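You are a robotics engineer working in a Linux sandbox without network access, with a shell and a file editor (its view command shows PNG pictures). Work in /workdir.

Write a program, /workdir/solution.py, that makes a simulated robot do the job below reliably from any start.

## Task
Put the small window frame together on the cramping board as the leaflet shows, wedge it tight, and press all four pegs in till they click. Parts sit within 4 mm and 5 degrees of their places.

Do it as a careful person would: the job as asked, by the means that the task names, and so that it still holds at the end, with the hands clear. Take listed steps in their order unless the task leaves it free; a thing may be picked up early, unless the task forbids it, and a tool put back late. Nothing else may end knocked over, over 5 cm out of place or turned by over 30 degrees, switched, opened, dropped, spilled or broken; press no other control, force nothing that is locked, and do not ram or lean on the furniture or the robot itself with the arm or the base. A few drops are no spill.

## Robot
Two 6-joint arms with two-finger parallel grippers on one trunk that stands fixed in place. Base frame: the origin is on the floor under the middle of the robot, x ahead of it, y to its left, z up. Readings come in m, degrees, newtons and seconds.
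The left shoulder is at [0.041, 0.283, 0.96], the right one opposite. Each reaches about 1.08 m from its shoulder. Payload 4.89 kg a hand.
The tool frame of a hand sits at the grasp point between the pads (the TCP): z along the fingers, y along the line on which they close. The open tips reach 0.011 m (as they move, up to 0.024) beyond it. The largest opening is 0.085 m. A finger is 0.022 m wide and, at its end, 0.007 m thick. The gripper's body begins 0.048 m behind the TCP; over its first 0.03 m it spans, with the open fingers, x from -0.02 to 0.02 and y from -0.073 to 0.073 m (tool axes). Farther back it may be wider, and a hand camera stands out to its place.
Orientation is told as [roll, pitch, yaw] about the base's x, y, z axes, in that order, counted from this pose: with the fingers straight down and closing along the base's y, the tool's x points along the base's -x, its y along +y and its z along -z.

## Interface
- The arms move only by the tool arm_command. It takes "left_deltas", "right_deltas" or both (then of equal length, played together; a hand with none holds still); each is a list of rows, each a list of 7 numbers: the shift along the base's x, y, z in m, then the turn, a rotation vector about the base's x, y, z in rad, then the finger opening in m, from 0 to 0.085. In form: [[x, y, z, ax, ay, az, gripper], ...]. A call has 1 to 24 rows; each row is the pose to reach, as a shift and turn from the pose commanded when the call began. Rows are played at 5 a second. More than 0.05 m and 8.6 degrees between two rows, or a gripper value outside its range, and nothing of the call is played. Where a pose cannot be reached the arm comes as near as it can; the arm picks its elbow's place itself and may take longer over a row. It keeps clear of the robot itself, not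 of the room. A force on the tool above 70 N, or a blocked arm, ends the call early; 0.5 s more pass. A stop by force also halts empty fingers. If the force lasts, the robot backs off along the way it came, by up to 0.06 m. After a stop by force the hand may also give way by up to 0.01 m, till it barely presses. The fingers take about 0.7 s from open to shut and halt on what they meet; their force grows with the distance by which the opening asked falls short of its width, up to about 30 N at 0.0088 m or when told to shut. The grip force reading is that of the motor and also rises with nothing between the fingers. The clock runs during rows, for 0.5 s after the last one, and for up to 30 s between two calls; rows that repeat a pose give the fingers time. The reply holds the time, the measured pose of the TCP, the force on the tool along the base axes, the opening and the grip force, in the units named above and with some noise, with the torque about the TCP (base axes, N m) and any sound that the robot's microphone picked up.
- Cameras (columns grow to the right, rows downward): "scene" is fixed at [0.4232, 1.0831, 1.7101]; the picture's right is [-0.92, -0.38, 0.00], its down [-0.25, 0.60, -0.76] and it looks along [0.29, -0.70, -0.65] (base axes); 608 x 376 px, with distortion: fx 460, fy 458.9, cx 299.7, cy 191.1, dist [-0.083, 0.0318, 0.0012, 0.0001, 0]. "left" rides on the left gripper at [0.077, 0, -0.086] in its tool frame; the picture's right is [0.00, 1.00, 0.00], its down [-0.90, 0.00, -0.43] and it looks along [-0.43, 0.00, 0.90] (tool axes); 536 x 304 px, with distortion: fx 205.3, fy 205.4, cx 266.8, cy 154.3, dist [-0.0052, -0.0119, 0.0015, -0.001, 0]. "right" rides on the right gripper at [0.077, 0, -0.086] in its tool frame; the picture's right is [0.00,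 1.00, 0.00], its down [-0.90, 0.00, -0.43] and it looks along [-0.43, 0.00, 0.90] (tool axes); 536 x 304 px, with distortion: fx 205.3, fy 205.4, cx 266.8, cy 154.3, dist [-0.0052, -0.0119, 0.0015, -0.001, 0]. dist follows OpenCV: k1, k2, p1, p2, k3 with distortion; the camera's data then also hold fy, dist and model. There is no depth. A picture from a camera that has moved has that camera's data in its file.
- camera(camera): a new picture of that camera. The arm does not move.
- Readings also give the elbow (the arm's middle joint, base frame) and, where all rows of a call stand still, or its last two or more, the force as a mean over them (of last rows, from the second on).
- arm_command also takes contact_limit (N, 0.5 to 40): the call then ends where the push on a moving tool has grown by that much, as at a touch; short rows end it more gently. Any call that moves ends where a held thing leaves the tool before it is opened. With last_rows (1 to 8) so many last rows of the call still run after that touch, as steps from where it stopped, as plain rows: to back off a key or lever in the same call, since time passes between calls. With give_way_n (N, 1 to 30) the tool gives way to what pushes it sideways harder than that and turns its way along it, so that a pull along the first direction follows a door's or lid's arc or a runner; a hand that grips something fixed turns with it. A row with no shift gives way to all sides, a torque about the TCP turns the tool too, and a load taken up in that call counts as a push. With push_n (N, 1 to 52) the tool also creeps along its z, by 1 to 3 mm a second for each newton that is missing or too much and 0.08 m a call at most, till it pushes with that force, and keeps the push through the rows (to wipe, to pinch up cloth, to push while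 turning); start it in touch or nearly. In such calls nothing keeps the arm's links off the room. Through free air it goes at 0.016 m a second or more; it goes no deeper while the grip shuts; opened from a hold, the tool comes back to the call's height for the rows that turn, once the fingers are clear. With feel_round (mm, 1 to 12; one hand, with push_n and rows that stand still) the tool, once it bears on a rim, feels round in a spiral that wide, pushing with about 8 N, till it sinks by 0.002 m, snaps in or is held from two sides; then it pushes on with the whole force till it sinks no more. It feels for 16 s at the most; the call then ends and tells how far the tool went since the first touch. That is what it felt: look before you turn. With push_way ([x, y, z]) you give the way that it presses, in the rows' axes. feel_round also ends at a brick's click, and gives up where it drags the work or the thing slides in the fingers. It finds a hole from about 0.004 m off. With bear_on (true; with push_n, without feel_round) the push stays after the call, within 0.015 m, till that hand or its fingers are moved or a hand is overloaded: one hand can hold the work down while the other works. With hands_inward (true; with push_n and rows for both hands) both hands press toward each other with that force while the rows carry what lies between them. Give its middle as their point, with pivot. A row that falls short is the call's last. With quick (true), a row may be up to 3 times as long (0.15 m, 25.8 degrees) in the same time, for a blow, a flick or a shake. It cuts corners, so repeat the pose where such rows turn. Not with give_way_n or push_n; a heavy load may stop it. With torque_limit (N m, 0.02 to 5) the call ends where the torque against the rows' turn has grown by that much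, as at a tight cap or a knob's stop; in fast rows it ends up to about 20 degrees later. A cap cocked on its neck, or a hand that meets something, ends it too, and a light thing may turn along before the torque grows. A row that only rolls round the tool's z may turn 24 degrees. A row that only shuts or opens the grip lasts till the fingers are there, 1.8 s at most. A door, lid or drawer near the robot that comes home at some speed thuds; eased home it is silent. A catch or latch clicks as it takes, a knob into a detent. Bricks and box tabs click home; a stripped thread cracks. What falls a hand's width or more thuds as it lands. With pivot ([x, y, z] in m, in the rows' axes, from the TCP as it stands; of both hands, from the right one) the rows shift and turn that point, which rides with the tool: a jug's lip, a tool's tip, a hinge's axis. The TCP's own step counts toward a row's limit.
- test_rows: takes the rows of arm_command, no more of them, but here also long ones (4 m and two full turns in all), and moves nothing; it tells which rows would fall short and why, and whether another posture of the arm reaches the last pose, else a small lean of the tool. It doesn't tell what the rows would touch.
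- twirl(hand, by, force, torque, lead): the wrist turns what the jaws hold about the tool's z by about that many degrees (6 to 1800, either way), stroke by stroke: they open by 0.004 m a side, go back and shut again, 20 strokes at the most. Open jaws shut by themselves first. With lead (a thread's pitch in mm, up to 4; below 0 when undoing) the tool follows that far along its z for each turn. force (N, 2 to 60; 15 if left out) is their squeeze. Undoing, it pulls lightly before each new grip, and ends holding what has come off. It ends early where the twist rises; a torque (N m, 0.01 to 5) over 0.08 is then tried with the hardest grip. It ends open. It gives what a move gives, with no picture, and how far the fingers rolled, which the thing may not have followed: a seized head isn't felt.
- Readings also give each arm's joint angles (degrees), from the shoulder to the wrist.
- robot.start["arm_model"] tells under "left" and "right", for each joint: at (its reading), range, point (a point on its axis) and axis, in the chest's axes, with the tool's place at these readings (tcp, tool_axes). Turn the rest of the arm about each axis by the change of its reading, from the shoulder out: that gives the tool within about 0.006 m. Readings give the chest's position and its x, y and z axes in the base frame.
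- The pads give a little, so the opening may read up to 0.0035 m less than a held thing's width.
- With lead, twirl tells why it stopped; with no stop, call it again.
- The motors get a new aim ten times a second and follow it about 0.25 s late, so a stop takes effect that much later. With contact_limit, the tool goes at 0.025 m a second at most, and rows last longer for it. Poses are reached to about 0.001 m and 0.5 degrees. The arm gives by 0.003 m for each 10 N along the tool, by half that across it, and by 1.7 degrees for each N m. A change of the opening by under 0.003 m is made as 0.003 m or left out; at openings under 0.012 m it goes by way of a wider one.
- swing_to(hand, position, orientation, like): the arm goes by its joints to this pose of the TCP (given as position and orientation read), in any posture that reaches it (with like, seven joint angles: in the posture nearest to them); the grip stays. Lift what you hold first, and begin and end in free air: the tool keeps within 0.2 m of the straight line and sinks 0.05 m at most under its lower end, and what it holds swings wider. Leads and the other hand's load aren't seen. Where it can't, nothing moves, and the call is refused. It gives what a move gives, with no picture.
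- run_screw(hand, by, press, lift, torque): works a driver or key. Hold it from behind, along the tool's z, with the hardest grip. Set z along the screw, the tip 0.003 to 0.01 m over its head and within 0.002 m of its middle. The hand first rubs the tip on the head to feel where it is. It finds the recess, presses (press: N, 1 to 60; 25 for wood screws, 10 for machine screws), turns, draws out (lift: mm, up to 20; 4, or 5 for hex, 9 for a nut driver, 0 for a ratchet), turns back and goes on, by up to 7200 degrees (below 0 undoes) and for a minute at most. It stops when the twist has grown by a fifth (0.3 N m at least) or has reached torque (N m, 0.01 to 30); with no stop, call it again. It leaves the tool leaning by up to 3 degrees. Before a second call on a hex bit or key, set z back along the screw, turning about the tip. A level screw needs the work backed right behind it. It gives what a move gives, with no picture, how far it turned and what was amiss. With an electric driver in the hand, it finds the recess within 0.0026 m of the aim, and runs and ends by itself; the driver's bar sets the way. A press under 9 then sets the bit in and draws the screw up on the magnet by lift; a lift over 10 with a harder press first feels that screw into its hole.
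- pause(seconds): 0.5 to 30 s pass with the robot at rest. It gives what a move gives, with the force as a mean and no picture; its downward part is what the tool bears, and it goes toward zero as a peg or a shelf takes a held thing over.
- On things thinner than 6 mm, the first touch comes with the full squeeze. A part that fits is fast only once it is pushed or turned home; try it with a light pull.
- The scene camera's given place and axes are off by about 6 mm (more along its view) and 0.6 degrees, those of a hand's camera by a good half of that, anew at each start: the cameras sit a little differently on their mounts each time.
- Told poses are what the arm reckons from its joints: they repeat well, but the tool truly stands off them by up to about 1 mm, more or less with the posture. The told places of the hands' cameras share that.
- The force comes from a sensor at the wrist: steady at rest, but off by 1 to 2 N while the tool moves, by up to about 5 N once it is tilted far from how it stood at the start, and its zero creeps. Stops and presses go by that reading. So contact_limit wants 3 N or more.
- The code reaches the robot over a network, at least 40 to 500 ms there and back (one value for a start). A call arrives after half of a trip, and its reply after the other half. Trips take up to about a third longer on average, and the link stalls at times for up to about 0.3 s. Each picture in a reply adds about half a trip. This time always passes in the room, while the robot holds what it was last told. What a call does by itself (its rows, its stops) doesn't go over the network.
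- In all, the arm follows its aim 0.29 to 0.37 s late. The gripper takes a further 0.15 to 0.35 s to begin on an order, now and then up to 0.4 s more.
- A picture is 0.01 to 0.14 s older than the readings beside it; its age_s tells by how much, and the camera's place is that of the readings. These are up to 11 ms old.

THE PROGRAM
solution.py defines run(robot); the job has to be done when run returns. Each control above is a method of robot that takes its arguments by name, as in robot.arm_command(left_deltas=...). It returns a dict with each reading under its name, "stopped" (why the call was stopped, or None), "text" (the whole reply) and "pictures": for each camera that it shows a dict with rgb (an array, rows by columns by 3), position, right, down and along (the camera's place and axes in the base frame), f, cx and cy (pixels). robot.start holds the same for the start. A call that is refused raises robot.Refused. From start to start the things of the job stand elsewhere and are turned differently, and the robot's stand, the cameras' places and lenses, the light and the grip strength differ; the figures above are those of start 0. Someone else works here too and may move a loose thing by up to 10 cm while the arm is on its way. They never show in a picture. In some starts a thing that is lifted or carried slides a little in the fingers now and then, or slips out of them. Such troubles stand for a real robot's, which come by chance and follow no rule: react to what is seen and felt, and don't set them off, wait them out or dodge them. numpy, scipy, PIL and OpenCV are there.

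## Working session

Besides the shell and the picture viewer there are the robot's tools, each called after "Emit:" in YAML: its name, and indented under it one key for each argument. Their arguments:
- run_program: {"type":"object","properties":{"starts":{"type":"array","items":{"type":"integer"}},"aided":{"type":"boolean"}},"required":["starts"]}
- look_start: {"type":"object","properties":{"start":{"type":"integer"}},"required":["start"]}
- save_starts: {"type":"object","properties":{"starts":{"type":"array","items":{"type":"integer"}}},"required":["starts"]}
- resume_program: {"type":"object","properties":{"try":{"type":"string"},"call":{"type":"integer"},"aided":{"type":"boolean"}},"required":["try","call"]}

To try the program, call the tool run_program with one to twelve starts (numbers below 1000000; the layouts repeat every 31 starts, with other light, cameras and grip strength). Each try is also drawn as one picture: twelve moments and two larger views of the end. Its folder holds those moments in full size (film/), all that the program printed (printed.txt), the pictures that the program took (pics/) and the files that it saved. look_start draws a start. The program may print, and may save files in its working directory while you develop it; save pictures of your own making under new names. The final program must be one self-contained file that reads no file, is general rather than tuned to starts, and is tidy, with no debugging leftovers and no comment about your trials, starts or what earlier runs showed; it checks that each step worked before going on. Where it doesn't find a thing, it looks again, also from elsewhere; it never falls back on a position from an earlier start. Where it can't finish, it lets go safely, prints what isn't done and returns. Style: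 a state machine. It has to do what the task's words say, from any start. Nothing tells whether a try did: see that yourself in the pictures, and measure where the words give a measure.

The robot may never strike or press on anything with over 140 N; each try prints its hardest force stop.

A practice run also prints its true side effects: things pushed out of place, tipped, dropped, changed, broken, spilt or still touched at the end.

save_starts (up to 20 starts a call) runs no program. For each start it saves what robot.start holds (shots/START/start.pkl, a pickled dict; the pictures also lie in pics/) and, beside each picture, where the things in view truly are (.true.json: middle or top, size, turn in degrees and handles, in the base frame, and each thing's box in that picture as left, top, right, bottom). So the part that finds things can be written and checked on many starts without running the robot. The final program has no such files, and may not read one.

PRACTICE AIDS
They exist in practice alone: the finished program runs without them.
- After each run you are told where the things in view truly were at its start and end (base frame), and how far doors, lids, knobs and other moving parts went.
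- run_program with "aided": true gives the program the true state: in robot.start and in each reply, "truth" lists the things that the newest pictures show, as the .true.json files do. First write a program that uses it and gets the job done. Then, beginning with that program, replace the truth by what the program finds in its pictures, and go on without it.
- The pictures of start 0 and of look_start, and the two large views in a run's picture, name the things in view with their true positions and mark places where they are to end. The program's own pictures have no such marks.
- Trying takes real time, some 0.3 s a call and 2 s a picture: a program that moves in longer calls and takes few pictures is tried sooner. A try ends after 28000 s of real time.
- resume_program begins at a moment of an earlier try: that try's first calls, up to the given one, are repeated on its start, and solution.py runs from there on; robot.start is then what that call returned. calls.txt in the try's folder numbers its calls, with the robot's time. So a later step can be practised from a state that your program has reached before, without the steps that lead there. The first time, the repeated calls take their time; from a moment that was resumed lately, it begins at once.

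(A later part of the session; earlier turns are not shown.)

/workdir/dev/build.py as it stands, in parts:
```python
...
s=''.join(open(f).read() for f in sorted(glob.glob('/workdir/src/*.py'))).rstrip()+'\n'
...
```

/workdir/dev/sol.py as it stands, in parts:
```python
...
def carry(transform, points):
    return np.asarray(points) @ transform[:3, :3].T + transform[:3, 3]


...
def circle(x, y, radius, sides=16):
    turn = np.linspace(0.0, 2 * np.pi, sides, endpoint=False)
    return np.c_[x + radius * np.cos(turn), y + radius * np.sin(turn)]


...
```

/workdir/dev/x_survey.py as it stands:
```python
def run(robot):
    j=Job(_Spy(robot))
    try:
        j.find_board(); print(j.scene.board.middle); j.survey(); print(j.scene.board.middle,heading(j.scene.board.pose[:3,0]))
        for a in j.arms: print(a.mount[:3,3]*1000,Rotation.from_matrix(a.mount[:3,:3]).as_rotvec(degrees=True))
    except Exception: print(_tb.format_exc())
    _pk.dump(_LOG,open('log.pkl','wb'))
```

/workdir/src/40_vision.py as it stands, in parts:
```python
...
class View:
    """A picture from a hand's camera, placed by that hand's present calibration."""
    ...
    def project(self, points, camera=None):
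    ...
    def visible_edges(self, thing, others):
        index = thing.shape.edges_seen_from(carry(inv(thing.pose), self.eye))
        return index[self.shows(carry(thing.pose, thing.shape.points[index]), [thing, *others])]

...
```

```bash
cd /workdir && cat src/30_hand.py src/40_vision.py
```

```text
# ---------------------------------------------------------------- the robot's shape

OPEN = 0.085
PAD = 0.011                                     # half the width of a finger
LENS = np.array([0.077, 0.0, -0.086])           # the camera, in the tool frame
UPPER_ARM, FOREARM, INBOARD, WRIST_LINK, WRIST_TO_TCP = 0.425, 0.392, 0.134, 0.1, 0.242


def tip_reach(opening):
    """How far the fingertips stand beyond the TCP."""
    return np.sqrt(0.0575 ** 2 - (opening / 2 - 0.0055) ** 2) - 0.033


def gripper_boxes(opening):
    """The tips and the fingers first, then the knuckles, the linkage, the body and the camera."""
    tip, inner = tip_reach(opening), opening / 2
    pieces = [(PAD, inner + 0.0065, tip - 0.007, tip), (PAD, inner + 0.0125, tip - 0.042, tip - 0.007),
              (0.015, min(inner + 0.04, 0.075), -0.05, tip - 0.04)]
    return np.array([box(-half, half, way * inner, way * outer, z0, z1)
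                     for half, outer, z0, z1 in pieces for way in (1, -1)]
                    + [box(-0.022, 0.022, -0.075, 0.075, -0.1, -0.046), box(-0.062, 0.045, -0.045, 0.045, -0.16, -0.08),
                       box(0.04, 0.106, -0.025, 0.025, -0.125, -0.074)])


class Posture:
    """The elbow-up posture of one arm for each of many tool frames."""

    def __init__(self, side, frames):
        self.side, self.frames = side, frames
        self.shoulder = np.array([0.06, 0.42 * side, 0.96])
        self.axis = frames[:, :3, 2]
        self.wrist = frames[:, :3, 3] - WRIST_TO_TCP * self.axis
        out = self.wrist - self.shoulder
        swing = np.arctan2(out[:, 1], out[:, 0]) + side * np.arcsin(INBOARD / np.maximum(norm(out[:, :2], axis=1), 0.2))
        self.ahead = np.c_[np.cos(swing), np.sin(swing), np.zeros(len(swing))]
        self.across = np.cross(UP, self.ahead)
        self.link = unit(np.cross(self.axis, self.across))
        out = out - WRIST_LINK * self.link
        self.run, self.rise = (out * self.ahead).sum(1), out[:, 2]
        self.stretch = np.hypot(self.run, self.rise)
        self.twist = np.degrees(np.arccos(np.clip(-(frames[:, :3, 0] * self.link).sum(1), -1.0, 1.0)))
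        self.in_reach = (self.stretch < 0.811) & (self.stretch > 0.25) & (self.twist < 168.0)

    def boxes(self):
        """The forearm and the three wrist housings, with a margin."""
        stretch = np.minimum(self.stretch, UPPER_ARM + FOREARM)
        lift = np.arctan2(self.rise, self.run) + np.arccos(
            np.clip((UPPER_ARM ** 2 + stretch ** 2 - FOREARM ** 2) / (2 * UPPER_ARM * stretch), -1.0, 1.0))
        elbow = self.shoulder + UPPER_ARM * (np.cos(lift)[:, None] * self.ahead + np.sin(lift)[:, None] * UP)
        inner = self.wrist - WRIST_LINK * self.link
        outward = self.side * self.across
        outer = inner + INBOARD * outward
        return np.stack([beams(elbow, outer, self.across, 0.05),
                         beams(inner, outer + 0.06 * outward, self.link, 0.055),
                         beams(inner - 0.065 * self.link, self.wrist, self.across, 0.055),
                         beams(self.wrist - 0.07 * self.axis, self.wrist + 0.1 * self.axis, self.link, 0.055)], 1)


# ---------------------------------------------------------------- vision

CELL = 0.003                                    # the size of a cell in the maps of the bench
MAP_X, MAP_Y = np.arange(0.5, 1.4, CELL), np.arange(-0.85, 0.95, CELL)
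AT_REST = np.array([0.01, 0.01, 0.0003, 0.1, 0.1, 10.0])
UNCALIBRATED = np.array([0.01, 0.01, 0.003, 0.5, 0.5, 10.0])


def cells(points):
    """Column and row of points in the maps."""
    return (points[..., [1, 0]] - [MAP_Y[0], MAP_X[0]]) / CELL


def paint(image, points, value, grow=0):
    hull = cv2.convexHull(np.round(np.clip(points, -2000, 2000) * 8).astype(np.int32))
    cv2.fillConvexPoly(image, hull, value, shift=3)
    if grow:
        cv2.polylines(image, [hull], True, value, 2 * grow + 1, shift=3)


def sample(image, pixels):
    pixels = pixels.astype(np.float32)
    return cv2.remap(image, pixels[..., 0], pixels[..., 1], cv2.INTER_LINEAR)


def camera_frame(picture):
    result = frame(*picture["position"])
    result[:3, :3] = Rotation.from_matrix(np.array([picture["right"], picture["down"], picture["along"]]).T).as_matrix()
    return result


class View:
    """A picture from a hand's camera, placed by that hand's present calibration."""

    def __init__(self, hand, picture, tool, opening):
        self.hand, self.picture, self.tool, self.opening = hand, picture, tool, opening
        self.told = camera_frame(picture)
        red, green, blue = cv2.split(cv2.GaussianBlur(np.asarray(picture["rgb"], np.float32), (0, 0), 0.6) + 6.0)
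        self.tone = cv2.merge([(red + green + blue) / 3, 2.0 * (red - green), green - blue])
        self.colour = cv2.GaussianBlur(cv2.merge([np.log(red / green), np.log(green)]), (0, 0), 0.7)
        self.settle()

    def settle(self):
        """Takes over the hand's calibration and blanks out the hand's own fingers."""
        self.camera = self.told @ self.hand.mount
        self.eye = self.camera[:3, 3]
        self.free = np.zeros(self.tone.shape[:2], np.uint8)
        self.free[3:-3, 3:-3] = 1
        for piece in self.tool @ gripper_boxes(self.opening)[:7]:
            paint(self.free, self.project(carry(piece, CUBE)), 0, 2 if self.hand.calibrated else 10)

    def project(self, points, camera=None):
        camera = self.camera if camera is None else camera
        local = (points - camera[:3, 3]) @ camera[:3, :3]
        depth = np.maximum(local[..., 2], 1e-3)
        x, y = local[..., 0] / depth, local[..., 1] / depth
        k1, k2, p1, p2, k3 = self.picture.get("dist", [0.0] * 5)
        r2 = np.minimum(x * x + y * y, 3.0)
        scale = 1 + r2 * (k1 + r2 * (k2 + r2 * k3)) + 2 * np.clip(p1 * y + p2 * x, -0.02, 0.02)
        return np.stack([self.picture["f"] * (x * scale + p2 * r2) + self.picture["cx"],
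                         self.picture.get("fy", self.picture["f"]) * (y * scale + p1 * r2) + self.picture["cy"]], -1)

    def shows(self, points, things):
        """Which points are in the picture and hidden neither by the fingers nor by the things."""
        shown = sample(self.free, self.project(points)[None])[0] > 0
        for thing in things:
            if shown.any():
                shown[shown] = ~thing.hides(points[shown], self.eye)
        return shown

    def colour_of(self, points, things=()):
        """The median redness and log brightness at the points, or None if none shows."""
        shown = self.shows(points, things)
        return np.median(sample(self.colour, self.project(points[shown])[None])[0], 0) if shown.any() else None

    def visible_edges(self, thing, others):
        index = thing.shape.edges_seen_from(carry(inv(thing.pose), self.eye))
        return index[self.shows(carry(thing.pose, thing.shape.points[index]), [thing, *others])]

    def match(self, thing, index, reach):
        """Seeks the picture's edge across each sampled edge: its normal, place, miss and contrast."""
        points = carry(thing.pose, thing.shape.points[index])
        pixels = self.project(points)
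        along = unit(self.project(points + 0.001 * thing.shape.tangents[index] @ thing.pose[:3, :3].T) - pixels)
        normals = along[:, ::-1] * [1, -1]
        steps = np.arange(-2 * reach - 1.5, 2 * reach + 1.6, 0.5)
        line = pixels[:, None] + normals[:, None] * steps[:, None]
        profile = sum(sample(self.tone, line + aside * along[:, None]) for aside in (-1.0, 0.0, 1.0)) / 3
        slope = norm(profile[:, 2:] - profile[:, :-2], axis=2) / (profile[..., 0].mean(1, keepdims=True) + 25.0)
        before, here, after = slope[:, :-2], slope[:, 1:-1], slope[:, 2:]
        peaks = (here >= before) & (here > after) & (sample(self.free, line[:, 2:-2]) > 0)
        misses = steps[2:-2] + 0.25 * (before - after) / np.minimum(before + after - 2 * here, -1e-6)
        merit = peaks * np.minimum(here, 0.12) * np.exp(-0.5 * (misses / reach) ** 2)
        best = np.arange(len(index)), merit.argmax(1)
        miss = np.where(peaks[best], misses[best], 0.0)
        return normals, (normals * pixels).sum(1) + miss, miss, ramp(here[best] * peaks[best], 0.012, 0.04)


def solve(misses, weights, spread, change, slack):
    """Robust least squares for the change that cancels the misses, with a prior of that spread."""
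    for _ in range(3):
        now = misses(change)
        slopes = np.stack([(misses(change + step) - now) / 0.01 for step in np.diag(spread) * 0.01], 1)
        trust = weights / (1 + (now / slack) ** 2) / 0.7 ** 2
        curvature = slopes.T @ (slopes * trust[:, None]) + np.eye(len(spread))
        change = change - spread * np.linalg.solve(curvature, slopes.T @ (trust * now) + change / spread)
    return change


def fit(thing, views, others, spread=AT_REST, axes=None, reaches=(4.0, 2.5, 1.5, 1.0)):
    """Moves the thing till its edges lie on those in the views; spread is its freedom along the axes."""
    start = thing.pose
    axes = frame(*thing.middle) if axes is None else axes
    rest, change = inv(axes) @ start, np.zeros(6)
    seen = [(view, view.visible_edges(thing, others)) for view in views]
    seen = [(view, index) for view, index in seen if len(index) >= 6]
    for reach in reaches if seen else ():
        found = [(view, thing.shape.points[index], *view.match(thing, index, reach)) for view, index in seen]

        def misses(trial):
            pose = axes @ nudge(trial) @ rest
            return np.concatenate([(view.project(carry(pose, points)) * normals).sum(1) - places
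                                   for view, points, normals, places, _, _ in found])

        change = solve(misses, np.concatenate([each[-1] for each in found]), spread, change, 0.6 * reach)
        thing.pose = axes @ nudge(change) @ rest


def support(thing, views, others):
    """The share of the thing's visible edges that the views bear out, and how much of it they show."""
    hits, rims, shown = [np.zeros(0)], [np.zeros(0, bool)], 0.0
    for view in views:
        index = view.visible_edges(thing, others)
        if len(index) >= 6:
            _, _, miss, contrast = view.match(thing, index, 1.0)
            hits.append(contrast * ramp(abs(miss), 1.6, 0.8))
            rims.append(thing.shape.is_rim[index])
            shown = max(shown, len(index) / len(thing.shape.edges_seen_from(carry(inv(thing.pose), view.eye))))
    hits, weights = np.concatenate(hits), 1.0 + np.concatenate(rims)
    return (hits @ weights) / max(weights.sum(), 1.0), shown


def calibrate(hand, views, board, others):
    """Finds how the camera sits on its mount, together with the place of the board."""
    spread = np.array([0.003, 0.003, 0.003, 0.4, 0.4, 0.4, 0.01, 0.01, 1.0])
    start, change = board.pose, np.zeros(9)
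    for reach in (5.0, 4.0, 3.0, 2.0, 1.5, 1.0, 1.0):
        seen = [(view, view.visible_edges(board, others)) for view in views]
        found = [(view, BOARD.points[index], *view.match(board, index, reach), 1 + 2 * BOARD.is_rim[index])
                 for view, index in seen if len(index)]

        def misses(trial):
            mount, pose = nudge(trial[:6]), start @ frame(trial[6], trial[7], yaw=trial[8])
            return np.concatenate([(view.project(carry(pose, points), view.told @ mount) * normals).sum(1) - places
                                   for view, points, normals, places, _, _, _ in found])

        change = solve(misses, np.concatenate([each[-2] * each[-1] for each in found]), spread, change, 0.4 * reach)
        hand.mount, board.pose = nudge(change[:6]), start @ frame(change[6], change[7], yaw=change[8])
        hand.calibrated = reach <= 2.0
        for view in views:
            view.settle()
```

```bash
cd /workdir && cat src/50_scene.py src/60_arm.py
```

```text
# ---------------------------------------------------------------- what lies on the bench

STANDING = frame(pitch=-90.0)
LEANING = frame(pitch=-59.0)

# How each shape can rest on a flat top, and the steps in which its turn is sought.
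RESTS = {
    BOARD: [(frame(z=BOARD_Z - BENCH_Z), np.arange(-12, 13, 3))],
    LEAFLET: [(LEANING, np.arange(-24, 25, 2))],
    STILE: [(frame(z=0.015), np.arange(0, 180, 3))],
    RAIL: [(frame(z=0.015), np.arange(0, 180, 5))],
    BLOCK: [(frame(z=0.012), np.arange(0, 180, 5))],
    WEDGE: [(frame(z=0.012), np.arange(0, 360, 8))],
    DOG: [(frame(z=0.03) @ STANDING, [0]), (frame(z=0.012), np.arange(0, 360, 12))],
    PEG: [(frame(z=0.005), np.arange(0, 180, 10))],
}
# The range of each shape's redness, counted from that of the grey board.
REDNESS = {BOARD: (-0.2, 0.2), LEAFLET: (-0.15, 0.15), STILE: (0.04, 0.7), RAIL: (0.04, 0.7), BLOCK: (-0.07, 0.13),
           WEDGE: (-0.12, 0.25), DOG: (-0.11, 0.14), PEG: (0.0, 0.4)}
CONTENTS = {LEAFLET: 1, STILE: 2, BLOCK: 1, RAIL: 2, WEDGE: 2, DOG: 2, PEG: 4}

# In the board's frame: the bench top, and the room taken by the post and by the work further left.
BENCH = box(-0.2, 0.55, -0.54, 1.3, -0.2, BENCH_Z - BOARD_Z)
POST = np.array([box(-0.348, -0.317, -0.8, -0.572, -0.5, 0.25), box(-0.328, -0.2, -0.8, -0.626, -0.5, 1.2)])
OTHER_WORK = np.array([box(-0.105, -0.025, 0.67, 0.75, -0.03, 0.15), box(-0.02, 0.5, 0.74, 1.3, -0.03, 0.25)])


def shadow(view, points, height=BENCH_Z):
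    """Where the lines of sight through the points meet that height."""
    return view.eye + (points - view.eye) * ((view.eye[2] - height) / np.maximum(view.eye[2] - points[..., 2:], 0.01))


class Scene:
    """The board and the things round it, as far as they have been seen."""

    def __init__(self):
        self.board = None
        self.things = []

    def all(self, shape):
        return [thing for thing in self.things if thing.shape is shape]

    def others(self, *these):
        return [thing for thing in [self.board, *self.things] if thing and thing not in these]

    def on_board(self, x=0.0, y=0.0, z=0.0, yaw=0.0):
        return self.board.pose @ frame(x, y, z, yaw)

    def floor(self, point):
        """The height of the top under that point."""
        x, y, _ = carry(inv(self.board.pose), point)
        return BOARD_Z if abs(x) < 0.15 and abs(y) < 0.18 else BENCH_Z

    def post(self):
        return self.board.pose @ POST

    def obstacles(self, *except_these, post=True):
        return np.vstack([self.board.pose @ np.vstack([[BENCH], OTHER_WORK])] + [self.post()] * post
                         + [thing.boxes for thing in self.others(*except_these)])

    def unexplained(self, view):
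        """A map of what stands out from the bench or the board, and of how well the view shows it."""
        ground = np.stack([*np.meshgrid(MAP_X, MAP_Y, indexing="ij"), np.full((len(MAP_X), len(MAP_Y)), BENCH_Z)], -1)
        pixels = view.project(ground)
        red, light = cv2.split(sample(view.colour, pixels))
        seen = sample(view.free, pixels)
        light -= cv2.medianBlur(np.uint8(light * 40), 41) / np.float32(40)
        if self.board:
            red -= view.hand.grey
            bench, board = np.zeros_like(seen), np.zeros_like(seen)
            paint(bench, cells(carry(self.board.pose @ BENCH, CUBE)), 1)
            seen &= bench
            for corners in BOARD.corners:
                paint(seen, cells(shadow(view, carry(self.board.pose, corners))), 0, 1)
            paint(board, cells(shadow(view, carry(self.board.pose, level(oblong(-0.145, 0.11, -0.175, 0.145), 0.0)))), 1)
            seen |= board & sample(view.free, pixels)
            for piece in self.board.pose @ OTHER_WORK:
                paint(seen, cells(shadow(view, carry(piece, CUBE))), 0)
            for thing in self.things:
                paint(seen, cells(shadow(view, thing.corners)), 0, 1)
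        else:
            board = np.zeros_like(seen)
            red -= np.percentile(red[seen > 0], 20) + 0.17
        odd = np.where(board, np.maximum(ramp(red, 0.03, 0.09), ramp(abs(light), 0.12, 0.3)),
                       np.maximum(ramp(red, -0.12, -0.04), ramp(light, 0.25, 0.45)))
        return np.float32(odd), np.float32(seen / ((ground - view.eye) ** 2).sum(-1) ** 1.5)

    def proposals(self, shape, views, maps):
        """Poses at which the shape would cover something unexplained, the likeliest first."""
        floors = [BENCH_Z] if shape in (BOARD, LEAFLET) else [BENCH_Z, BOARD_Z]
        found = []
        for (rest, yaws), floor in itertools.product(RESTS[shape], floors):
            solids = [carry(rest, corners) for corners in shape.corners]
            if shape is LEAFLET:
                solids = [level(oblong(0.0, 0.03, -0.215, 0.215), 0.0)]
            top = solids[0][:, 2].max()
            total, weight = 0.03, 0.1
            for view, (odd, sharpness) in zip(views, maps):
                slices = []
                for height in (floor + 0.25 * top, floor + 0.9 * top):
                    scale = (view.eye[2] - height) / (view.eye[2] - BENCH_Z)
                    warp = np.c_[np.eye(2) * scale, cells(view.eye) * (1 - scale)]
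                    slices.append(cv2.warpAffine(cv2.merge([odd, sharpness]), warp, odd.shape[::-1]))
                both = np.minimum(*slices)
                total, weight = total + both[..., 0] * both[..., 1], weight + both[..., 1]
            region = np.uint8(weight > 0.2)
            if floor == BOARD_Z:
                board = np.zeros_like(region)
                paint(board, cells(self.board.corners), 1, 15)
                region &= board
            column, row, columns, rows = cv2.boundingRect(region)
            if not columns:
                continue
            fused = (total / weight)[row:row + rows, column:column + columns]
            scores = np.array([cv2.filter2D(fused, -1, self.template(shape, solids, yaw), borderType=cv2.BORDER_REPLICATE)
                               for yaw in yaws])
            best = scores.max(0)
            for i, j in np.argwhere((best > 0.35) & (best == cv2.dilate(best, np.ones((9, 9))))):
                pose = frame(MAP_X[row + i], MAP_Y[column + j], floor, yaws[scores[:, i, j].argmax()]) @ rest
                if shape is BOARD or self.floor(pose[:3, 3]) == floor:
                    found.append((best[i, j], pose))
        return [pose for _, pose in sorted(found, key=lambda each: -each[0])]

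    @staticmethod
    def template(shape, solids, yaw):
        """A filter that adds up the shape's footprint and takes off a band round it."""
        fine = 3
        half = int(max(norm(solid[:, :2], axis=1).max() for solid in solids) / CELL) + 5
        size = 2 * half + 1
        inner, outer = np.zeros((2, size * fine, size * fine), np.uint8)
        for solid in solids:
            outline = (carry(frame(yaw=yaw), solid)[:, [1, 0]] / CELL + half) * fine + 1
            paint(inner, outline, 1)
            paint(outer, outline, 1, 3 * fine)
        if shape is LEAFLET:
            behind = carry(frame(yaw=yaw), level(oblong(0.0, 0.1, -0.215, 0.215), 0.0))
            paint(outer, (behind[:, [1, 0]] / CELL + half) * fine + 1, 0)
        inner, band = (cv2.resize(np.float32(mask), (size, size), interpolation=cv2.INTER_AREA)
                       for mask in (inner, outer > inner))
        return inner / inner.sum() - 0.7 * band / band.sum()

    def likeness(self, thing, views):
        """How well the views bear the thing out, from 0 to 1, and how much of it they show."""
        others = self.others(thing)
        share, shown = support(thing, views, others)
        low, high = REDNESS[thing.shape]
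        inside = carry(thing.pose, thing.shape.inside)
        colours = [(view.colour_of(inside, others), view.hand.grey) for view in views]
        redness = [colour[0] - grey for colour, grey in colours if colour is not None]
        return share * (not redness or low < np.median(redness) < high), shown

    def hunt(self, shape, views, count):
        """Up to that many things of the shape which the views show and which are not yet known."""
        maps = [self.unexplained(view) for view in views]
        tried = []
        for pose in self.proposals(shape, views, maps)[:3 + 2 * count]:
            for turn in (0, 180) if shape in (STILE, BLOCK, WEDGE, PEG) else (0,):
                thing = Thing(shape, pose @ frame(yaw=turn))
                fit(thing, views, self.others(), AT_REST if self.board else UNCALIBRATED)
                share, shown = self.likeness(thing, views)
                if share > 0.55 and shown > 0.4:
                    tried.append((share, thing))
        found = []
        for share, thing in sorted(tried, key=lambda each: -each[0]):
            if len(found) < count and not any(self.overlap(thing, other) for other in self.others() + found):
                thing.share = share
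                found.append(thing)
        return found

    @staticmethod
    def overlap(thing, other):
        return other.hides(carry(thing.pose, thing.shape.inside), thing.middle + 1e-6).mean() > 0.1 and \
            clearance(thing.boxes, other.boxes) < 1e-6


# ---------------------------------------------------------------- one arm

def path_through(corners, step=0.002, turn=0.5):
    legs = [np.array(corners[:1], float)]
    for start, end in zip(corners, corners[1:]):
        count = int(max(norm(end[:3] - start[:3]) / step, abs(end[3:] - start[3:]).sum() / turn)) + 1
        legs.append(np.linspace(start, end, count + 1)[1:])
    return np.vstack(legs)


class Arm:
    """Commands one arm by absolute poses, and keeps its readings and its camera's calibration."""

    def __init__(self, robot, name):
        self.robot, self.name, self.side = robot, name, 1 if name == "left" else -1
        self.mount, self.calibrated, self.grey = np.eye(4), False, 0.0
        self.held, self.grasp, self.clicks = None, None, 0
        self.read(robot.start)
        self.aim, self.opening = self.pose, min(self.width, OPEN)
        self.lens = inv(self.tool) @ camera_frame(robot.start["pictures"][name])
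        self.home = np.array([0.52, 0.45 if self.side > 0 else -0.27, 1.02, 0.0, 0.0, 0.0])

    def read(self, reply):
        roll, pitch, yaw = reply[self.name + "_orientation"]
        self.tool = frame(*reply[self.name + "_position"], yaw, pitch, roll)
        self.tool[:3, :3] = self.tool[:3, :3] @ FINGERS_DOWN
        self.pose = self.unwound(tool_poses(self.tool))
        self.force = np.array(reply[self.name + "_ft_force"], float)
        self.width = reply[self.name + "_width"]
        heard = [line for line in reply["text"].splitlines() if line.startswith("heard")]
        self.clicks += any("snap" in line or "click" in line for line in heard)
        if self.held:
            self.held.pose = self.tool @ self.grasp

    def unwound(self, pose):
        """The pose with its yaw counted the way in which the wrist can turn to it."""
        middle = heading(Posture(self.side, tool_frames([pose])).ahead[0])
        return np.r_[pose[:3], middle + wrap(pose[3] - middle), pose[4:]]

    @property
    def parked(self):
        return norm(self.aim[:3] - self.home[:3]) < 0.01

    def boxes(self):
        return np.vstack([self.tool @ gripper_boxes(self.opening), Posture(self.side, self.tool[None]).boxes()[0]])

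    def command(self, rows, **options):
        reply = self.robot.arm_command(**{self.name + "_deltas": [[*map(float, row), self.opening] for row in rows]},
                                       **options)
        self.read(reply)
        fell_short = "out of reach" in reply["text"]
        if reply["stopped"] or fell_short:
            self.aim = self.pose
        if self.held and ("left the tool" in (reply["stopped"] or "") or self.width < self.opening + 0.003):
            raise Trouble(f"the {self.held.shape.name} slipped from the fingers")
        if fell_short:
            raise Trouble("a pose was out of reach")
        return reply["stopped"]

    def follow(self, corners, step=0.04, rest=1, touch=None):
        """Goes through the poses in rows of that step. With touch, tells whether that force stopped it."""
        path = path_through([self.aim, *map(self.unwound, corners)], min(0.002, step / 4))
        frames, at = tool_frames(path), 0
        while True:
            turns = Rotation.from_matrix(frames[:, :3, :3] @ frames[at, :3, :3].T).as_rotvec()
            deltas, rows = np.c_[path[:, :3] - path[at, :3], turns], []
            while at < len(path) - 1 and len(rows) < 24 - rest and norm(turns[at]) < 2.6:
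                gone = np.cumsum(norm(np.diff(deltas[at:].reshape(-1, 2, 3), axis=0), axis=2) / [step, 0.14], 0).max(1)
                at += max(1, np.searchsorted(gone, 1.001))
                rows.append(deltas[at])
            arrived = at == len(path) - 1
            stopped = self.command(rows + rows[-1:] * (rest * arrived), **({"contact_limit": touch} if touch else {}))
            if stopped and not touch:
                raise Trouble("the arm met something")
            if stopped:
                return True
            self.aim = path[at]
            if arrived:
                return False

    def move(self, pose, **options):
        return self.follow([pose], **options)

    def shift(self, shift, **options):
        return self.move(shifted(self.aim, shift), **options)

    def move_exactly(self, pose):
        """Moves in free air, and makes up for what the arm falls short."""
        for _ in range(3):
            self.move(pose, step=0.02, rest=2)
            error = self.pose - self.aim
            if norm(error[:3]) < 0.0007 and abs(error[3:]).max() < 0.5:
                return
            self.aim = self.pose

    def set_fingers(self, opening):
        self.opening = float(np.clip(opening, 0.0, OPEN))
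        self.command(np.zeros((3, 6)))

    def look(self):
        picture = self.robot.camera(camera=self.name)["pictures"][self.name]
        self.tool = camera_frame(picture) @ inv(self.lens)
        if self.held:
            self.held.pose = self.tool @ self.grasp
        return View(self, picture, self.tool, float(np.clip(self.width, 0.0, OPEN)))
```

```bash
cd /workdir && cat src/70_plan.py src/80_job.py dev/build.py dev/x_log.py dev/x_survey.py dev/layouts.py dev/t_board.py
```

```text
# ---------------------------------------------------------------- planning

# Where along its length each part may be taken, the best place first.
HOLDS = {STILE: (0.0, 0.02, -0.02, 0.04, -0.04, 0.06, -0.06), RAIL: (0.0, 0.015, -0.015, 0.03, -0.03),
         WEDGE: (0.012, 0.024, 0.0, 0.036, -0.012), DOG: (0.017, 0.01, 0.022), PEG: (0.014, 0.018)}
TILTS = np.arange(-45.0, 56.0, 5.0)
PAD_POINT = 0.008                               # the middle of a grip lies this far back from the fingertips


class Plan:
    """A way for one arm to take a thing at one tool pose and to leave it at another."""

    def __init__(self, cost, arm, start, end, width, opening):
        self.cost, self.arm, self.start, self.end, self.width, self.opening = cost, arm, start, end, width, opening


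def cheapest(plans):
    return min(filter(None, plans), key=lambda plan: plan.cost, default=None)


def grips(thing, floor):
    """Tool poses that take the thing, the width between the pads at each, and how poor a hold it is."""
    shape, axis, rounded = thing.shape, thing.pose[:3, 0], thing.shape in (DOG, PEG)
    upright = abs(axis[2]) > 0.8
    yaws = np.arange(-180.0, 180.0, 15.0) if upright else heading(axis) + np.array([0.0, 180.0])
    rank, yaw, tilt, extra = combinations(range(len(HOLDS[shape])), yaws, TILTS,
                                          [0.0] if rounded else [0.0, 0.005, 0.01, 0.014, 0.017])
    along = np.take(HOLDS[shape], rank)
    _, across, height = 2 * np.diag(shape.boxes[0])[:3]
    width = np.full(len(along), across)
    if not rounded and abs(thing.pose[2, 1]) > 0.7:
        width, height = np.full(len(along), height), across
    elif shape is WEDGE:
        width = 0.02 + 0.16 * (along + PAD)
    if shape is DOG and not upright:
        first = rank == 0
        along, yaw = np.r_[along, 0.0 * along[first]], np.r_[yaw, yaw[first] + 90.0]
        width, rank = np.r_[width, np.full(first.sum(), 0.06)], np.r_[rank, rank[first] + 3]
        tilt, extra = np.r_[tilt, tilt[first]], np.r_[extra, extra[first]]
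    line = thing.middle + along[:, None] * axis
    to_tip = PAD_POINT * np.cos(np.radians(tilt))
    to_corner = to_tip + PAD * abs(np.sin(np.radians(tilt)))
    rise = np.maximum(0.0, floor + (0.002 if rounded else 0.005) + to_corner - line[:, 2]) + extra
    poses = np.c_[line + rise[:, None] * UP, yaw, tilt, np.zeros(len(yaw))]
    poses[:, :3] -= tool_frames(poses)[:, :3, 2] * (tip_reach(width) - PAD_POINT)[:, None]
    bite = height / 2 - rise + to_tip
    cost = 0.3 * rank + (0.0 if rounded else 3.0 * ramp(bite, 0.018, 0.005) ** 2)
    keep = rounded | (bite > 0.0055)
    return poses[keep], width[keep], cost[keep]


class Planner:
    """Chooses grips, pushes, routes and viewpoints that are in reach and touch nothing else."""

    def __init__(self, scene, arms):
        self.scene, self.arms = scene, arms

    @staticmethod
    def strain(arm, poses):
        """How awkward each pose is for the arm; infinite where it, or the air above it, is out of reach."""
        posture, above = (Posture(arm.side, tool_frames(poses + [0, 0, rise, 0, 0, 0])) for rise in (0.0, 0.05))
        cost = (1.5 * ramp(above.stretch, 0.785, 0.811) + (poses[:, 4] / 35.0) ** 2 + 0.4 * ramp(poses[:, 4], 0.0, -30.0)
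                + 0.5 * (posture.twist / 168.0) ** 2)
        return np.where(posture.in_reach & above.in_reach, cost, np.inf)

    @staticmethod
    def room(arm, poses, opening, obstacles, load=None):
        """The gap between the obstacles and the arm, with its load, at each pose."""
        frames = tool_frames(poses)
        pieces = gripper_boxes(opening) if load is None else np.vstack([gripper_boxes(opening), load])
        return clearance(np.concatenate([frames[:, None] @ pieces, Posture(arm.side, frames).boxes()], 1), obstacles)

    def crowding(self, arm, poses, openings, thing, poses_of_thing):
        """How close the hand comes to other things, and its body to the thing itself; infinite if it touches."""
        gap, obstacles = np.zeros(len(poses)), self.scene.obstacles(thing)
        relative = inv(poses_of_thing) @ tool_frames(poses)
        for opening in np.unique(openings):
            same = openings == opening
            gap[same] = np.minimum(self.room(arm, poses[same], opening, obstacles),
                                   clearance(relative[same][:, None] @ gripper_boxes(opening)[4:], thing.shape.boxes))
        return np.where(gap > 0.0012, 3.0 * ramp(gap, 0.006, 0.001) ** 2, np.inf)

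    def takes(self, arm, thing):
        """The grips that this arm can make on the thing where it lies: poses, widths, openings and costs."""
        poses, widths, costs = grips(thing, self.scene.floor(thing.middle))
        costs = costs + self.strain(arm, poses)
        index, slack = combinations(np.flatnonzero(np.isfinite(costs)), [0.008, 0.004, 0.002])
        poses, widths, openings = poses[index], widths[index], widths[index] + 2 * slack
        costs = costs[index] + 2.0 * ramp(slack, 0.008, 0.002) ** 2 + self.crowding(arm, poses, openings, thing, thing.pose)
        order = [i for i in np.argsort(costs) if np.isfinite(costs[i])]
        order = np.array(order, int)[np.sort(np.unique(index[order], return_index=True)[1])]
        return poses[order], widths[order], openings[order], costs[order]

    def transfer(self, thing, goals, takes=None):
        """The best plan that takes the thing to one of the goal poses, or None."""
        best = None
        for arm in self.arms:
            starts, widths, openings, costs = takes[arm] if takes else self.takes(arm, thing)
            grip, goal = combinations(np.arange(len(starts)), np.arange(len(goals)))
            ends = tool_poses(np.array(goals)[goal] @ inv(thing.pose) @ tool_frames(starts)[grip])
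            total = np.where((abs(ends[:, 4]) < 56.0) & (abs(ends[:, 5]) < 3.0), costs[grip] + self.strain(arm, ends), np.inf)
            order = np.argsort(total)[:min(np.isfinite(total).sum(), 3000)]
            for batch in np.split(order, range(100, len(order), 300)) if len(order) else ():
                if best and total[batch[0]] >= best.cost:
                    break
                full = total[batch] + self.crowding(arm, ends[batch], widths[grip[batch]] + 0.006, thing,
                                                    np.array(goals)[goal[batch]])
                i, cost = batch[full.argmin()], full.min()
                if np.isfinite(cost):
                    best = cheapest([best, Plan(cost, arm, starts[grip[i]], ends[i], widths[grip[i]], openings[grip[i]])])
        return best

    def route(self, arm, goal):
        """The corners of the lowest clear way to the goal."""
        start, goal = arm.aim, arm.unwound(goal)
        low = self.scene.obstacles(arm.held, post=False)
        tall = np.vstack([self.scene.post()] + [other.boxes() for other in self.arms if other is not arm])
        load = arm.grasp @ arm.held.shape.boxes if arm.held else None
        opening = max(arm.opening, min(arm.width, OPEN))
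        for height in min(start[2], goal[2]) + np.array([0, 1, 2, 3, 4, 5, 6, 8, 10, 13, 16, 20]) * 0.01:
            first, last = (np.r_[pose[:2], max(pose[2], height), pose[3:]] for pose in (start, goal))
            middle = (first + last) / 2
            inward = np.r_[middle[:2] + 0.12 * unit(np.array([0.55, 0.1 * arm.side]) - middle[:2]), middle[2]]
            for via in ([], [np.r_[first[:3], last[3:]]], [np.r_[last[:3], first[3:]]],
                        [np.r_[inward, first[3:]], np.r_[inward, last[3:]]]):
                poses = path_through([first, *via, last], 0.015, 6.0)
                if (Posture(arm.side, tool_frames(poses)).in_reach.all()
                        and self.room(arm, poses, opening, low, load).min() > (0.018 if arm.held else 0.012)
                        and self.room(arm, poses, opening, tall, load).min() > 0.0005):
                    return [first, *via, last, goal]
        raise Trouble("there is no clear way for the arm")

    def viewpoint(self, spot, distance, arms, yaw=None):
        """The arm and the pose from which its camera best sees the spot at about that distance."""
        yaws, tilts, farther = combinations(np.arange(-90.0, 91.0, 15.0), np.arange(-10.0, 41.0, 5.0), [0.0, 0.03, 0.06, 0.12])
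        poses = np.c_[np.zeros((len(yaws), 3)), yaws, tilts, np.zeros(len(yaws))]
        sight = LENS + (distance + farther)[:, None] * unit(np.array([-0.25, 0.0, 1.0]))
        poses[:, :3] = spot - (tool_frames(poses)[:, :3, :3] @ sight[:, :, None])[..., 0]
        plans = []
        for arm in arms:
            cost = self.strain(arm, poses) + 20.0 * farther + (0.0 if yaw is None else ((yaws - yaw) / 20.0) ** 2)
            cost[self.room(arm, poses, OPEN, self.scene.obstacles()) < 0.025] = np.inf
            if np.isfinite(cost.min()):
                plans.append(Plan(cost.min() + 0.5 * arm.parked, arm, poses[cost.argmin()], None, None, OPEN))
        return cheapest(plans)


# ---------------------------------------------------------------- the job

# Spots of the bench to look at, in the board's frame, for the left and for the right arm.
SURVEY = {1: [(-0.07, 0.42), (0.1, 0.5), (0.22, 0.3)], -1: [(-0.07, -0.33), (0.1, -0.38), (0.23, -0.2)]}


class Job:
    def __init__(self, robot):
        self.robot = robot
        self.arms = [Arm(robot, "left"), Arm(robot, "right")]
        self.scene = Scene()
        self.planner = Planner(self.scene, self.arms)

    def travel(self, arm, pose, rest=1):
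        for other in self.arms:
            if other is not arm and not other.parked:
                other.follow(self.planner.route(other, other.home))
        arm.follow(self.planner.route(arm, pose), rest=rest)

    def look_at(self, spot, distance, arms=None, yaw=None):
        plan = self.planner.viewpoint(spot, distance, arms or self.arms, yaw)
        if not plan:
            raise Trouble("there is no place to look from")
        plan.arm.opening = OPEN
        self.travel(plan.arm, plan.start, rest=2)
        return plan.arm.look()

    def find_board(self):
        left, right = self.arms
        for arm in self.arms:
            arm.opening = OPEN
            arm.follow([np.r_[arm.aim[0] - 0.02, arm.home[1], max(arm.aim[2], arm.home[2]), arm.aim[3:]], arm.home])
        for x, y in ((0.7, 0.08), (0.7, 0.3), (0.62, 0.0), (0.8, 0.15)):
            left.move(np.array([x, y, 1.05, 0.0, 5.0, 0.0]), rest=2)
            for board in self.scene.hunt(BOARD, [left.look()], 1):
                self.scene.board = Thing(BOARD, frame(*board.middle[:2], BOARD_Z, heading(board.pose[:3, 0])))
                return

    def survey(self):
        views = []
        for arm in self.arms:
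            side = arm.side
            own = [self.look_at(self.scene.on_board(x, y * side)[:3, 3], distance, [arm], yaw * side)
                   for x, y, distance, yaw in ((0.0, 0.03, 0.33, 0), (-0.02, 0.0, 0.28, -80), (-0.07, 0.08, 0.2, 0),
                                               (-0.02, 0.13, 0.28, 80))]
            calibrate(arm, own, self.scene.board, [])
            views += own + [self.look_at(self.scene.on_board(x, y, BENCH_Z - BOARD_Z)[:3, 3], 0.33, [arm], 0)
                            for x, y in SURVEY[side]]
        return views
#!/usr/bin/env python
# build.py [extra files...] -> /workdir/solution.py ; also dev/sol.py (importable, no extras)
import glob,sys
s=''.join(open(f).read() for f in sorted(glob.glob('/workdir/src/*.py'))).rstrip()+'\n'
open('/workdir/dev/sol.py','w').write(s)
if '--lib' not in sys.argv:
    open('/workdir/solution.py','w').write(s+''.join('\n\n'+open(f).read() for f in sys.argv[1:]))
import pickle as _pk, time as _tm, traceback as _tb
_LOG=[]
class _Spy:
    def __init__(s,r): s.r=r; s.start=r.start; s.time=r.start['time']; s.truth=r.start.get('truth'); s.n=0
    def __getattr__(s,k):
        f=getattr(s.r,k)
        def g(**kw):
            rep=f(**kw); s.n+=1; s.time=rep.get('time',s.time); s.last=rep
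            if k=='camera': s.truth=rep.get('truth')
            return rep
        return g
_look=Arm.look
def _logged(self):
    v=_look(self)
    _LOG.append(dict(hand=self.name,picture={k:x for k,x in v.picture.items() if k!='rgb'},tool=v.tool,opening=v.opening,truth=self.robot.truth,time=self.robot.time,mount=self.mount,grey=self.grey,n=self.robot.n))
    return v
Arm.look=_logged
def run(robot):
    j=Job(_Spy(robot))
    try:
        j.find_board(); print(j.scene.board.middle); j.survey(); print(j.scene.board.middle,heading(j.scene.board.pose[:3,0]))
        for a in j.arms: print(a.mount[:3,3]*1000,Rotation.from_matrix(a.mount[:3,:3]).as_rotvec(degrees=True))
    except Exception: print(_tb.format_exc())
    _pk.dump(_LOG,open('log.pkl','wb'))
import json,pickle
from sol import *
BY=[.02,.07,-.08,-.03,.02,-.08,-.03,-.13,.02,.07,-.03,.07,-.08,-.13,.07,.02,-.03,.02,-.03,-.08,-.08,-.03,-.03,-.03,-.13,-.03,-.13,.07,-.13,.07,-.13]
def board(s): return frame(0.8528 if s%31 in(13,17,25) else 0.8028,BY[s%31],BOARD_Z)
SH={'frame stile':STILE,'frame rail':RAIL,'cramp wedge':WEDGE,'round dog':DOG,'frame peg':PEG,'peg block':BLOCK}
def thing(t):
    sh=SH[t['name']]
    if sh in(DOG,PEG): return Thing(sh,frame(*t['centre'],yaw=t['yaw'])@(STANDING if t['tilt']<45 else np.eye(4)))
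    return Thing(sh,frame(*t['centre'],yaw=t['yaw']))
def truth(s):
    out=[]
    for c in('scene','left','right'):
        for t in json.load(open(f'/workdir/shots/{s}/pics/000_{c}.true.json'))['things']:
            if t['name'] in SH and not any(o['name']==t['name'] and o['centre']==t['centre'] for o in out): out.append(t)
    return out
def scene(s):
    sc=Scene(); sc.board=Thing(BOARD,board(s)); sc.things=[thing(t) for t in truth(s)]
    if not sc.all(BLOCK) and len(sc.all(PEG))==4:
        p=sc.all(PEG); m=np.mean([q.middle for q in p],0); y=[t['yaw'] for t in truth(s) if t['name']=='frame peg'][0]-90
        sc.things.append(Thing(BLOCK,frame(m[0],m[1],0.752,yaw=y)@frame(0,0.024)))
    sc.things.append(Thing(LEAFLET,sc.on_board(0.26,0,-0.022)@LEANING))
    return sc
class Rob:
    def __init__(s,n): s.start=pickle.load(open(f'/workdir/shots/{n}/start.pkl','rb'))
import sys,pickle,time,json
from sol import *
class H:
    def __init__(s): s.mount=np.eye(4); s.calibrated=False; s.grey=0.02
def toolof(d,h):
    T=np.eye(4); T[:3,:3]=Rotation.from_euler('xyz',d[h+'_orientation'],degrees=True).as_matrix()@FINGERS_DOWN; T[:3,3]=d[h+'_position']; return T
for s in range(32):
    d=pickle.load(open(f'../shots/{s}/start.pkl','rb'))
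    out=[]
    for h in ('left','right'):
        t=time.time(); v=View(H(),d['pictures'][h],toolof(d,h),d[h+'_width']); sc=Scene()
        f=sc.hunt(BOARD,[v],1)
        out.append((h,[(np.round(b.middle[:2],3).tolist(),round(float(heading(b.pose[:3,0])),1),round(float(b.share),2)) for b in f],round(time.time()-t,2)))
    print(s,out)
```

```bash
cd /workdir && cat dev/mont.py && ls runs/012_start4 runs/012_start4/pics && cat runs/012_start4/printed.txt && cat > dev/ds.py <<'EOF'
import pickle,glob,os,sys,time
sys.path.insert(0,'/workdir/dev')
from layouts import *
class H:
    def __init__(s,name): s.name=name; s.mount=np.eye(4); s.calibrated=False; s.grey=0.0; s.side=1 if name=='left' else -1
def load(run):
    log=pickle.load(open(f'{run}/log.pkl','rb'))
    pngs=[p for p in sorted(glob.glob(f'{run}/pics/*.png')) if not os.path.basename(p).startswith('000_')]
    assert len(pngs)==len(log),(len(pngs),len(log))
    for e,p in zip(log,pngs):
        e['picture']['rgb']=cv2.imread(p)[:,:,::-1].copy(); e['png']=p
    return log
def views(log):
    hands={n:H(n) for n in('left','right')}
    return hands,[View(hands[e['hand']],e['picture'],e['tool'],e['opening']) for e in log]
def start_of(run): return int(run.rsplit('start',1)[1])
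def draw(view,things,scale=2,others=None):
    im=cv2.resize(np.ascontiguousarray(view.picture['rgb'][:,:,::-1]),None,fx=scale,fy=scale,interpolation=cv2.INTER_CUBIC)
    for t in things:
        idx=view.visible_edges(t,[o for o in (others or things) if o is not t])
        if len(idx):
            for p in view.project(carry(t.pose,t.shape.points[idx])):
                x,y=(p+0.5)*scale-0.5
                cv2.circle(im,(int(round(x)),int(round(y))),0,(0,0,255),-1)
    return im
RUNS=sorted(glob.glob('/workdir/runs/011_*')+glob.glob('/workdir/runs/012_*'))
EOF
cd dev && python build.py --lib && python - <<'EOF'
from ds import *
log=load('/workdir/runs/012_start4')
print([e['hand'] for e in log]); print(log[0]['truth'])
ims=[e['picture']['rgb'][:,:,::-1] for e in log]
while len(ims)%3: ims.append(ims[0]*0)
cv2.imwrite('/tmp/m.png',np.vstack([np.hstack(ims[i:i+3]) for i in range(0,len(ims),3)]))
EOF
```

```text
import sys,cv2,numpy as np
# mont.py out cols scale rot files...
out,cols,sc,rot=sys.argv[1],int(sys.argv[2]),float(sys.argv[3]),int(sys.argv[4])
ims=[]
for f in sys.argv[5:]:
    im=cv2.imread(f)
    if rot: im=im[::-1,::-1].copy()
    im=cv2.resize(im,None,fx=sc,fy=sc,interpolation=cv2.INTER_CUBIC if sc>1 else cv2.INTER_AREA)
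    cv2.putText(im,'/'.join(f.split('/')[-3:]).replace('pics/',''),(3,14),0,0.45,(0,255,255),1); ims.append(im)
h=max(i.shape[0] for i in ims); w=max(i.shape[1] for i in ims)
ims=[cv2.copyMakeBorder(i,0,h-i.shape[0],0,w-i.shape[1],0) for i in ims]
while len(ims)%cols: ims.append(np.zeros_like(ims[0]))
cv2.imwrite(out,np.vstack([np.hstack(ims[i:i+cols]) for i in range(0,len(ims),cols)]))
runs/012_start4:
calls.txt
film
film.png
log.pkl
pics
printed.txt
solution.py

runs/012_start4/pics:
000_left.json
000_left.png
000_right.json
000_right.png
000_scene.json
000_scene.png
005_left.json
005_left.png
008_left.json
008_left.png
010_left.json
010_left.png
013_left.json
013_left.png
015_left.json
015_left.png
018_left.json
018_left.png
020_left.json
020_left.png
023_left.json
023_left.png
025_left.json
025_left.png
029_right.json
029_right.png
032_right.json
032_right.png
034_right.json
034_right.png
037_right.json
037_right.png
039_right.json
039_right.png
042_right.json
042_right.png
044_right.json
044_right.png
[0.78403578 0.02033966 0.762     ]
[0.78948907 0.0209412  0.762     ] -0.2724472270516397
[0.94589171 0.95955755 0.67637128] [-0.2864235  -0.00376896 -0.1179753 ]
[0.76890004 1.51881112 2.85758062] [ 0.15213719 -0.61731925  0.47023931]
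['left', 'left', 'left', 'left', 'left', 'left', 'left', 'left', 'left', 'right', 'right', 'right', 'right', 'right', 'right', 'right']
[{'name': 'frame stile', 'centre': [0.77, 0.301, 0.755], 'size': [0.3, 0.04, 0.03], 'yaw': 19.0, 'tilt': 0, 'foot_top_z': [0.74, 0.77]}, {'name': 'frame rail', 'centre': [0.717, -0.231, 0.755], 'size': [0.17, 0.044, 0.03], 'yaw': -13.0, 'tilt': 0, 'foot_top_z': [0.74, 0.77]}, {'name': 'cramp wedge', 'centre': [0.794, 0.443, 0.752], 'size': [0.1, 0.028, 0.024], 'yaw': -2.0, 'tilt': 0, 'foot_top_z': [0.74, 0.764]}, {'name': 'frame stile', 'centre': [0.787, 0.58, 0.755], 'size': [0.3, 0.04, 0.03], 'yaw': -4.0, 'tilt': 0, 'foot_top_z': [0.74, 0.77]}, {'name': 'frame rail', 'centre': [0.769, -0.404, 0.755], 'size': [0.17, 0.044, 0.03], 'yaw': -104.0, 'tilt': 0, 'foot_top_z': [0.74, 0.77]}, {'name': 'cramp wedge', 'centre': [1.091, 0.359, 0.752], 'size': [0.1, 0.028, 0.024], 'yaw': 125.0, 'tilt': 0, 'foot_top_z': [0.74, 0.764]}, {'name': 'round dog', 'centre': [0.978, -0.093, 0.77], 'size': [0.024, 0.024, 0.06], 'yaw': -96.0, 'tilt': 0, 'foot_top_z': [0.74, 0.8]}, {'name': 'round dog', 'centre': [1.056, -0.347, 0.77], 'size': [0.024, 0.024, 0.06], 'yaw': -132.0, 'tilt': 0, 'foot_top_z': [0.74, 0.8]}, {'name': 'frame peg', 'centre': [0.879, -0.212, 0.773], 'size': [0.01, 0.01, 0.05], 'yaw': -3.0, 'tilt': 0, 'foot_top_z': [0.748, 0.798]}, {'name': 'frame peg', 'centre': [0.877, -0.256, 0.773], 'size': [0.01, 0.01, 0.05], 'yaw': -3.0, 'tilt': 0, 'foot_top_z': [0.748, 0.798]}, {'name': 'frame peg', 'centre': [0.875, -0.3, 0.773], 'size': [0.01, 0.01, 0.05], 'yaw': -3.0, 'tilt': 0, 'foot_top_z': [0.748, 0.798]}, {'name': 'frame peg', 'centre': [0.873, -0.344, 0.773], 'size': [0.01, 0.01, 0.05], 'yaw': -3.0, 'tilt': 0, 'foot_top_z': [0.748, 0.798]},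 {'name': 'power switch', 'centre': [0.394, -0.67, 0.875], 'handles': [[0.386, -0.67, 0.875]], 'moves': 'turns', 'axis': [1.0, 0.0, 0.0], 'pivot': [0.4, -0.67, 0.875], 'now': 90.0, 'shut_open': [0.0, 90.0]}]
```

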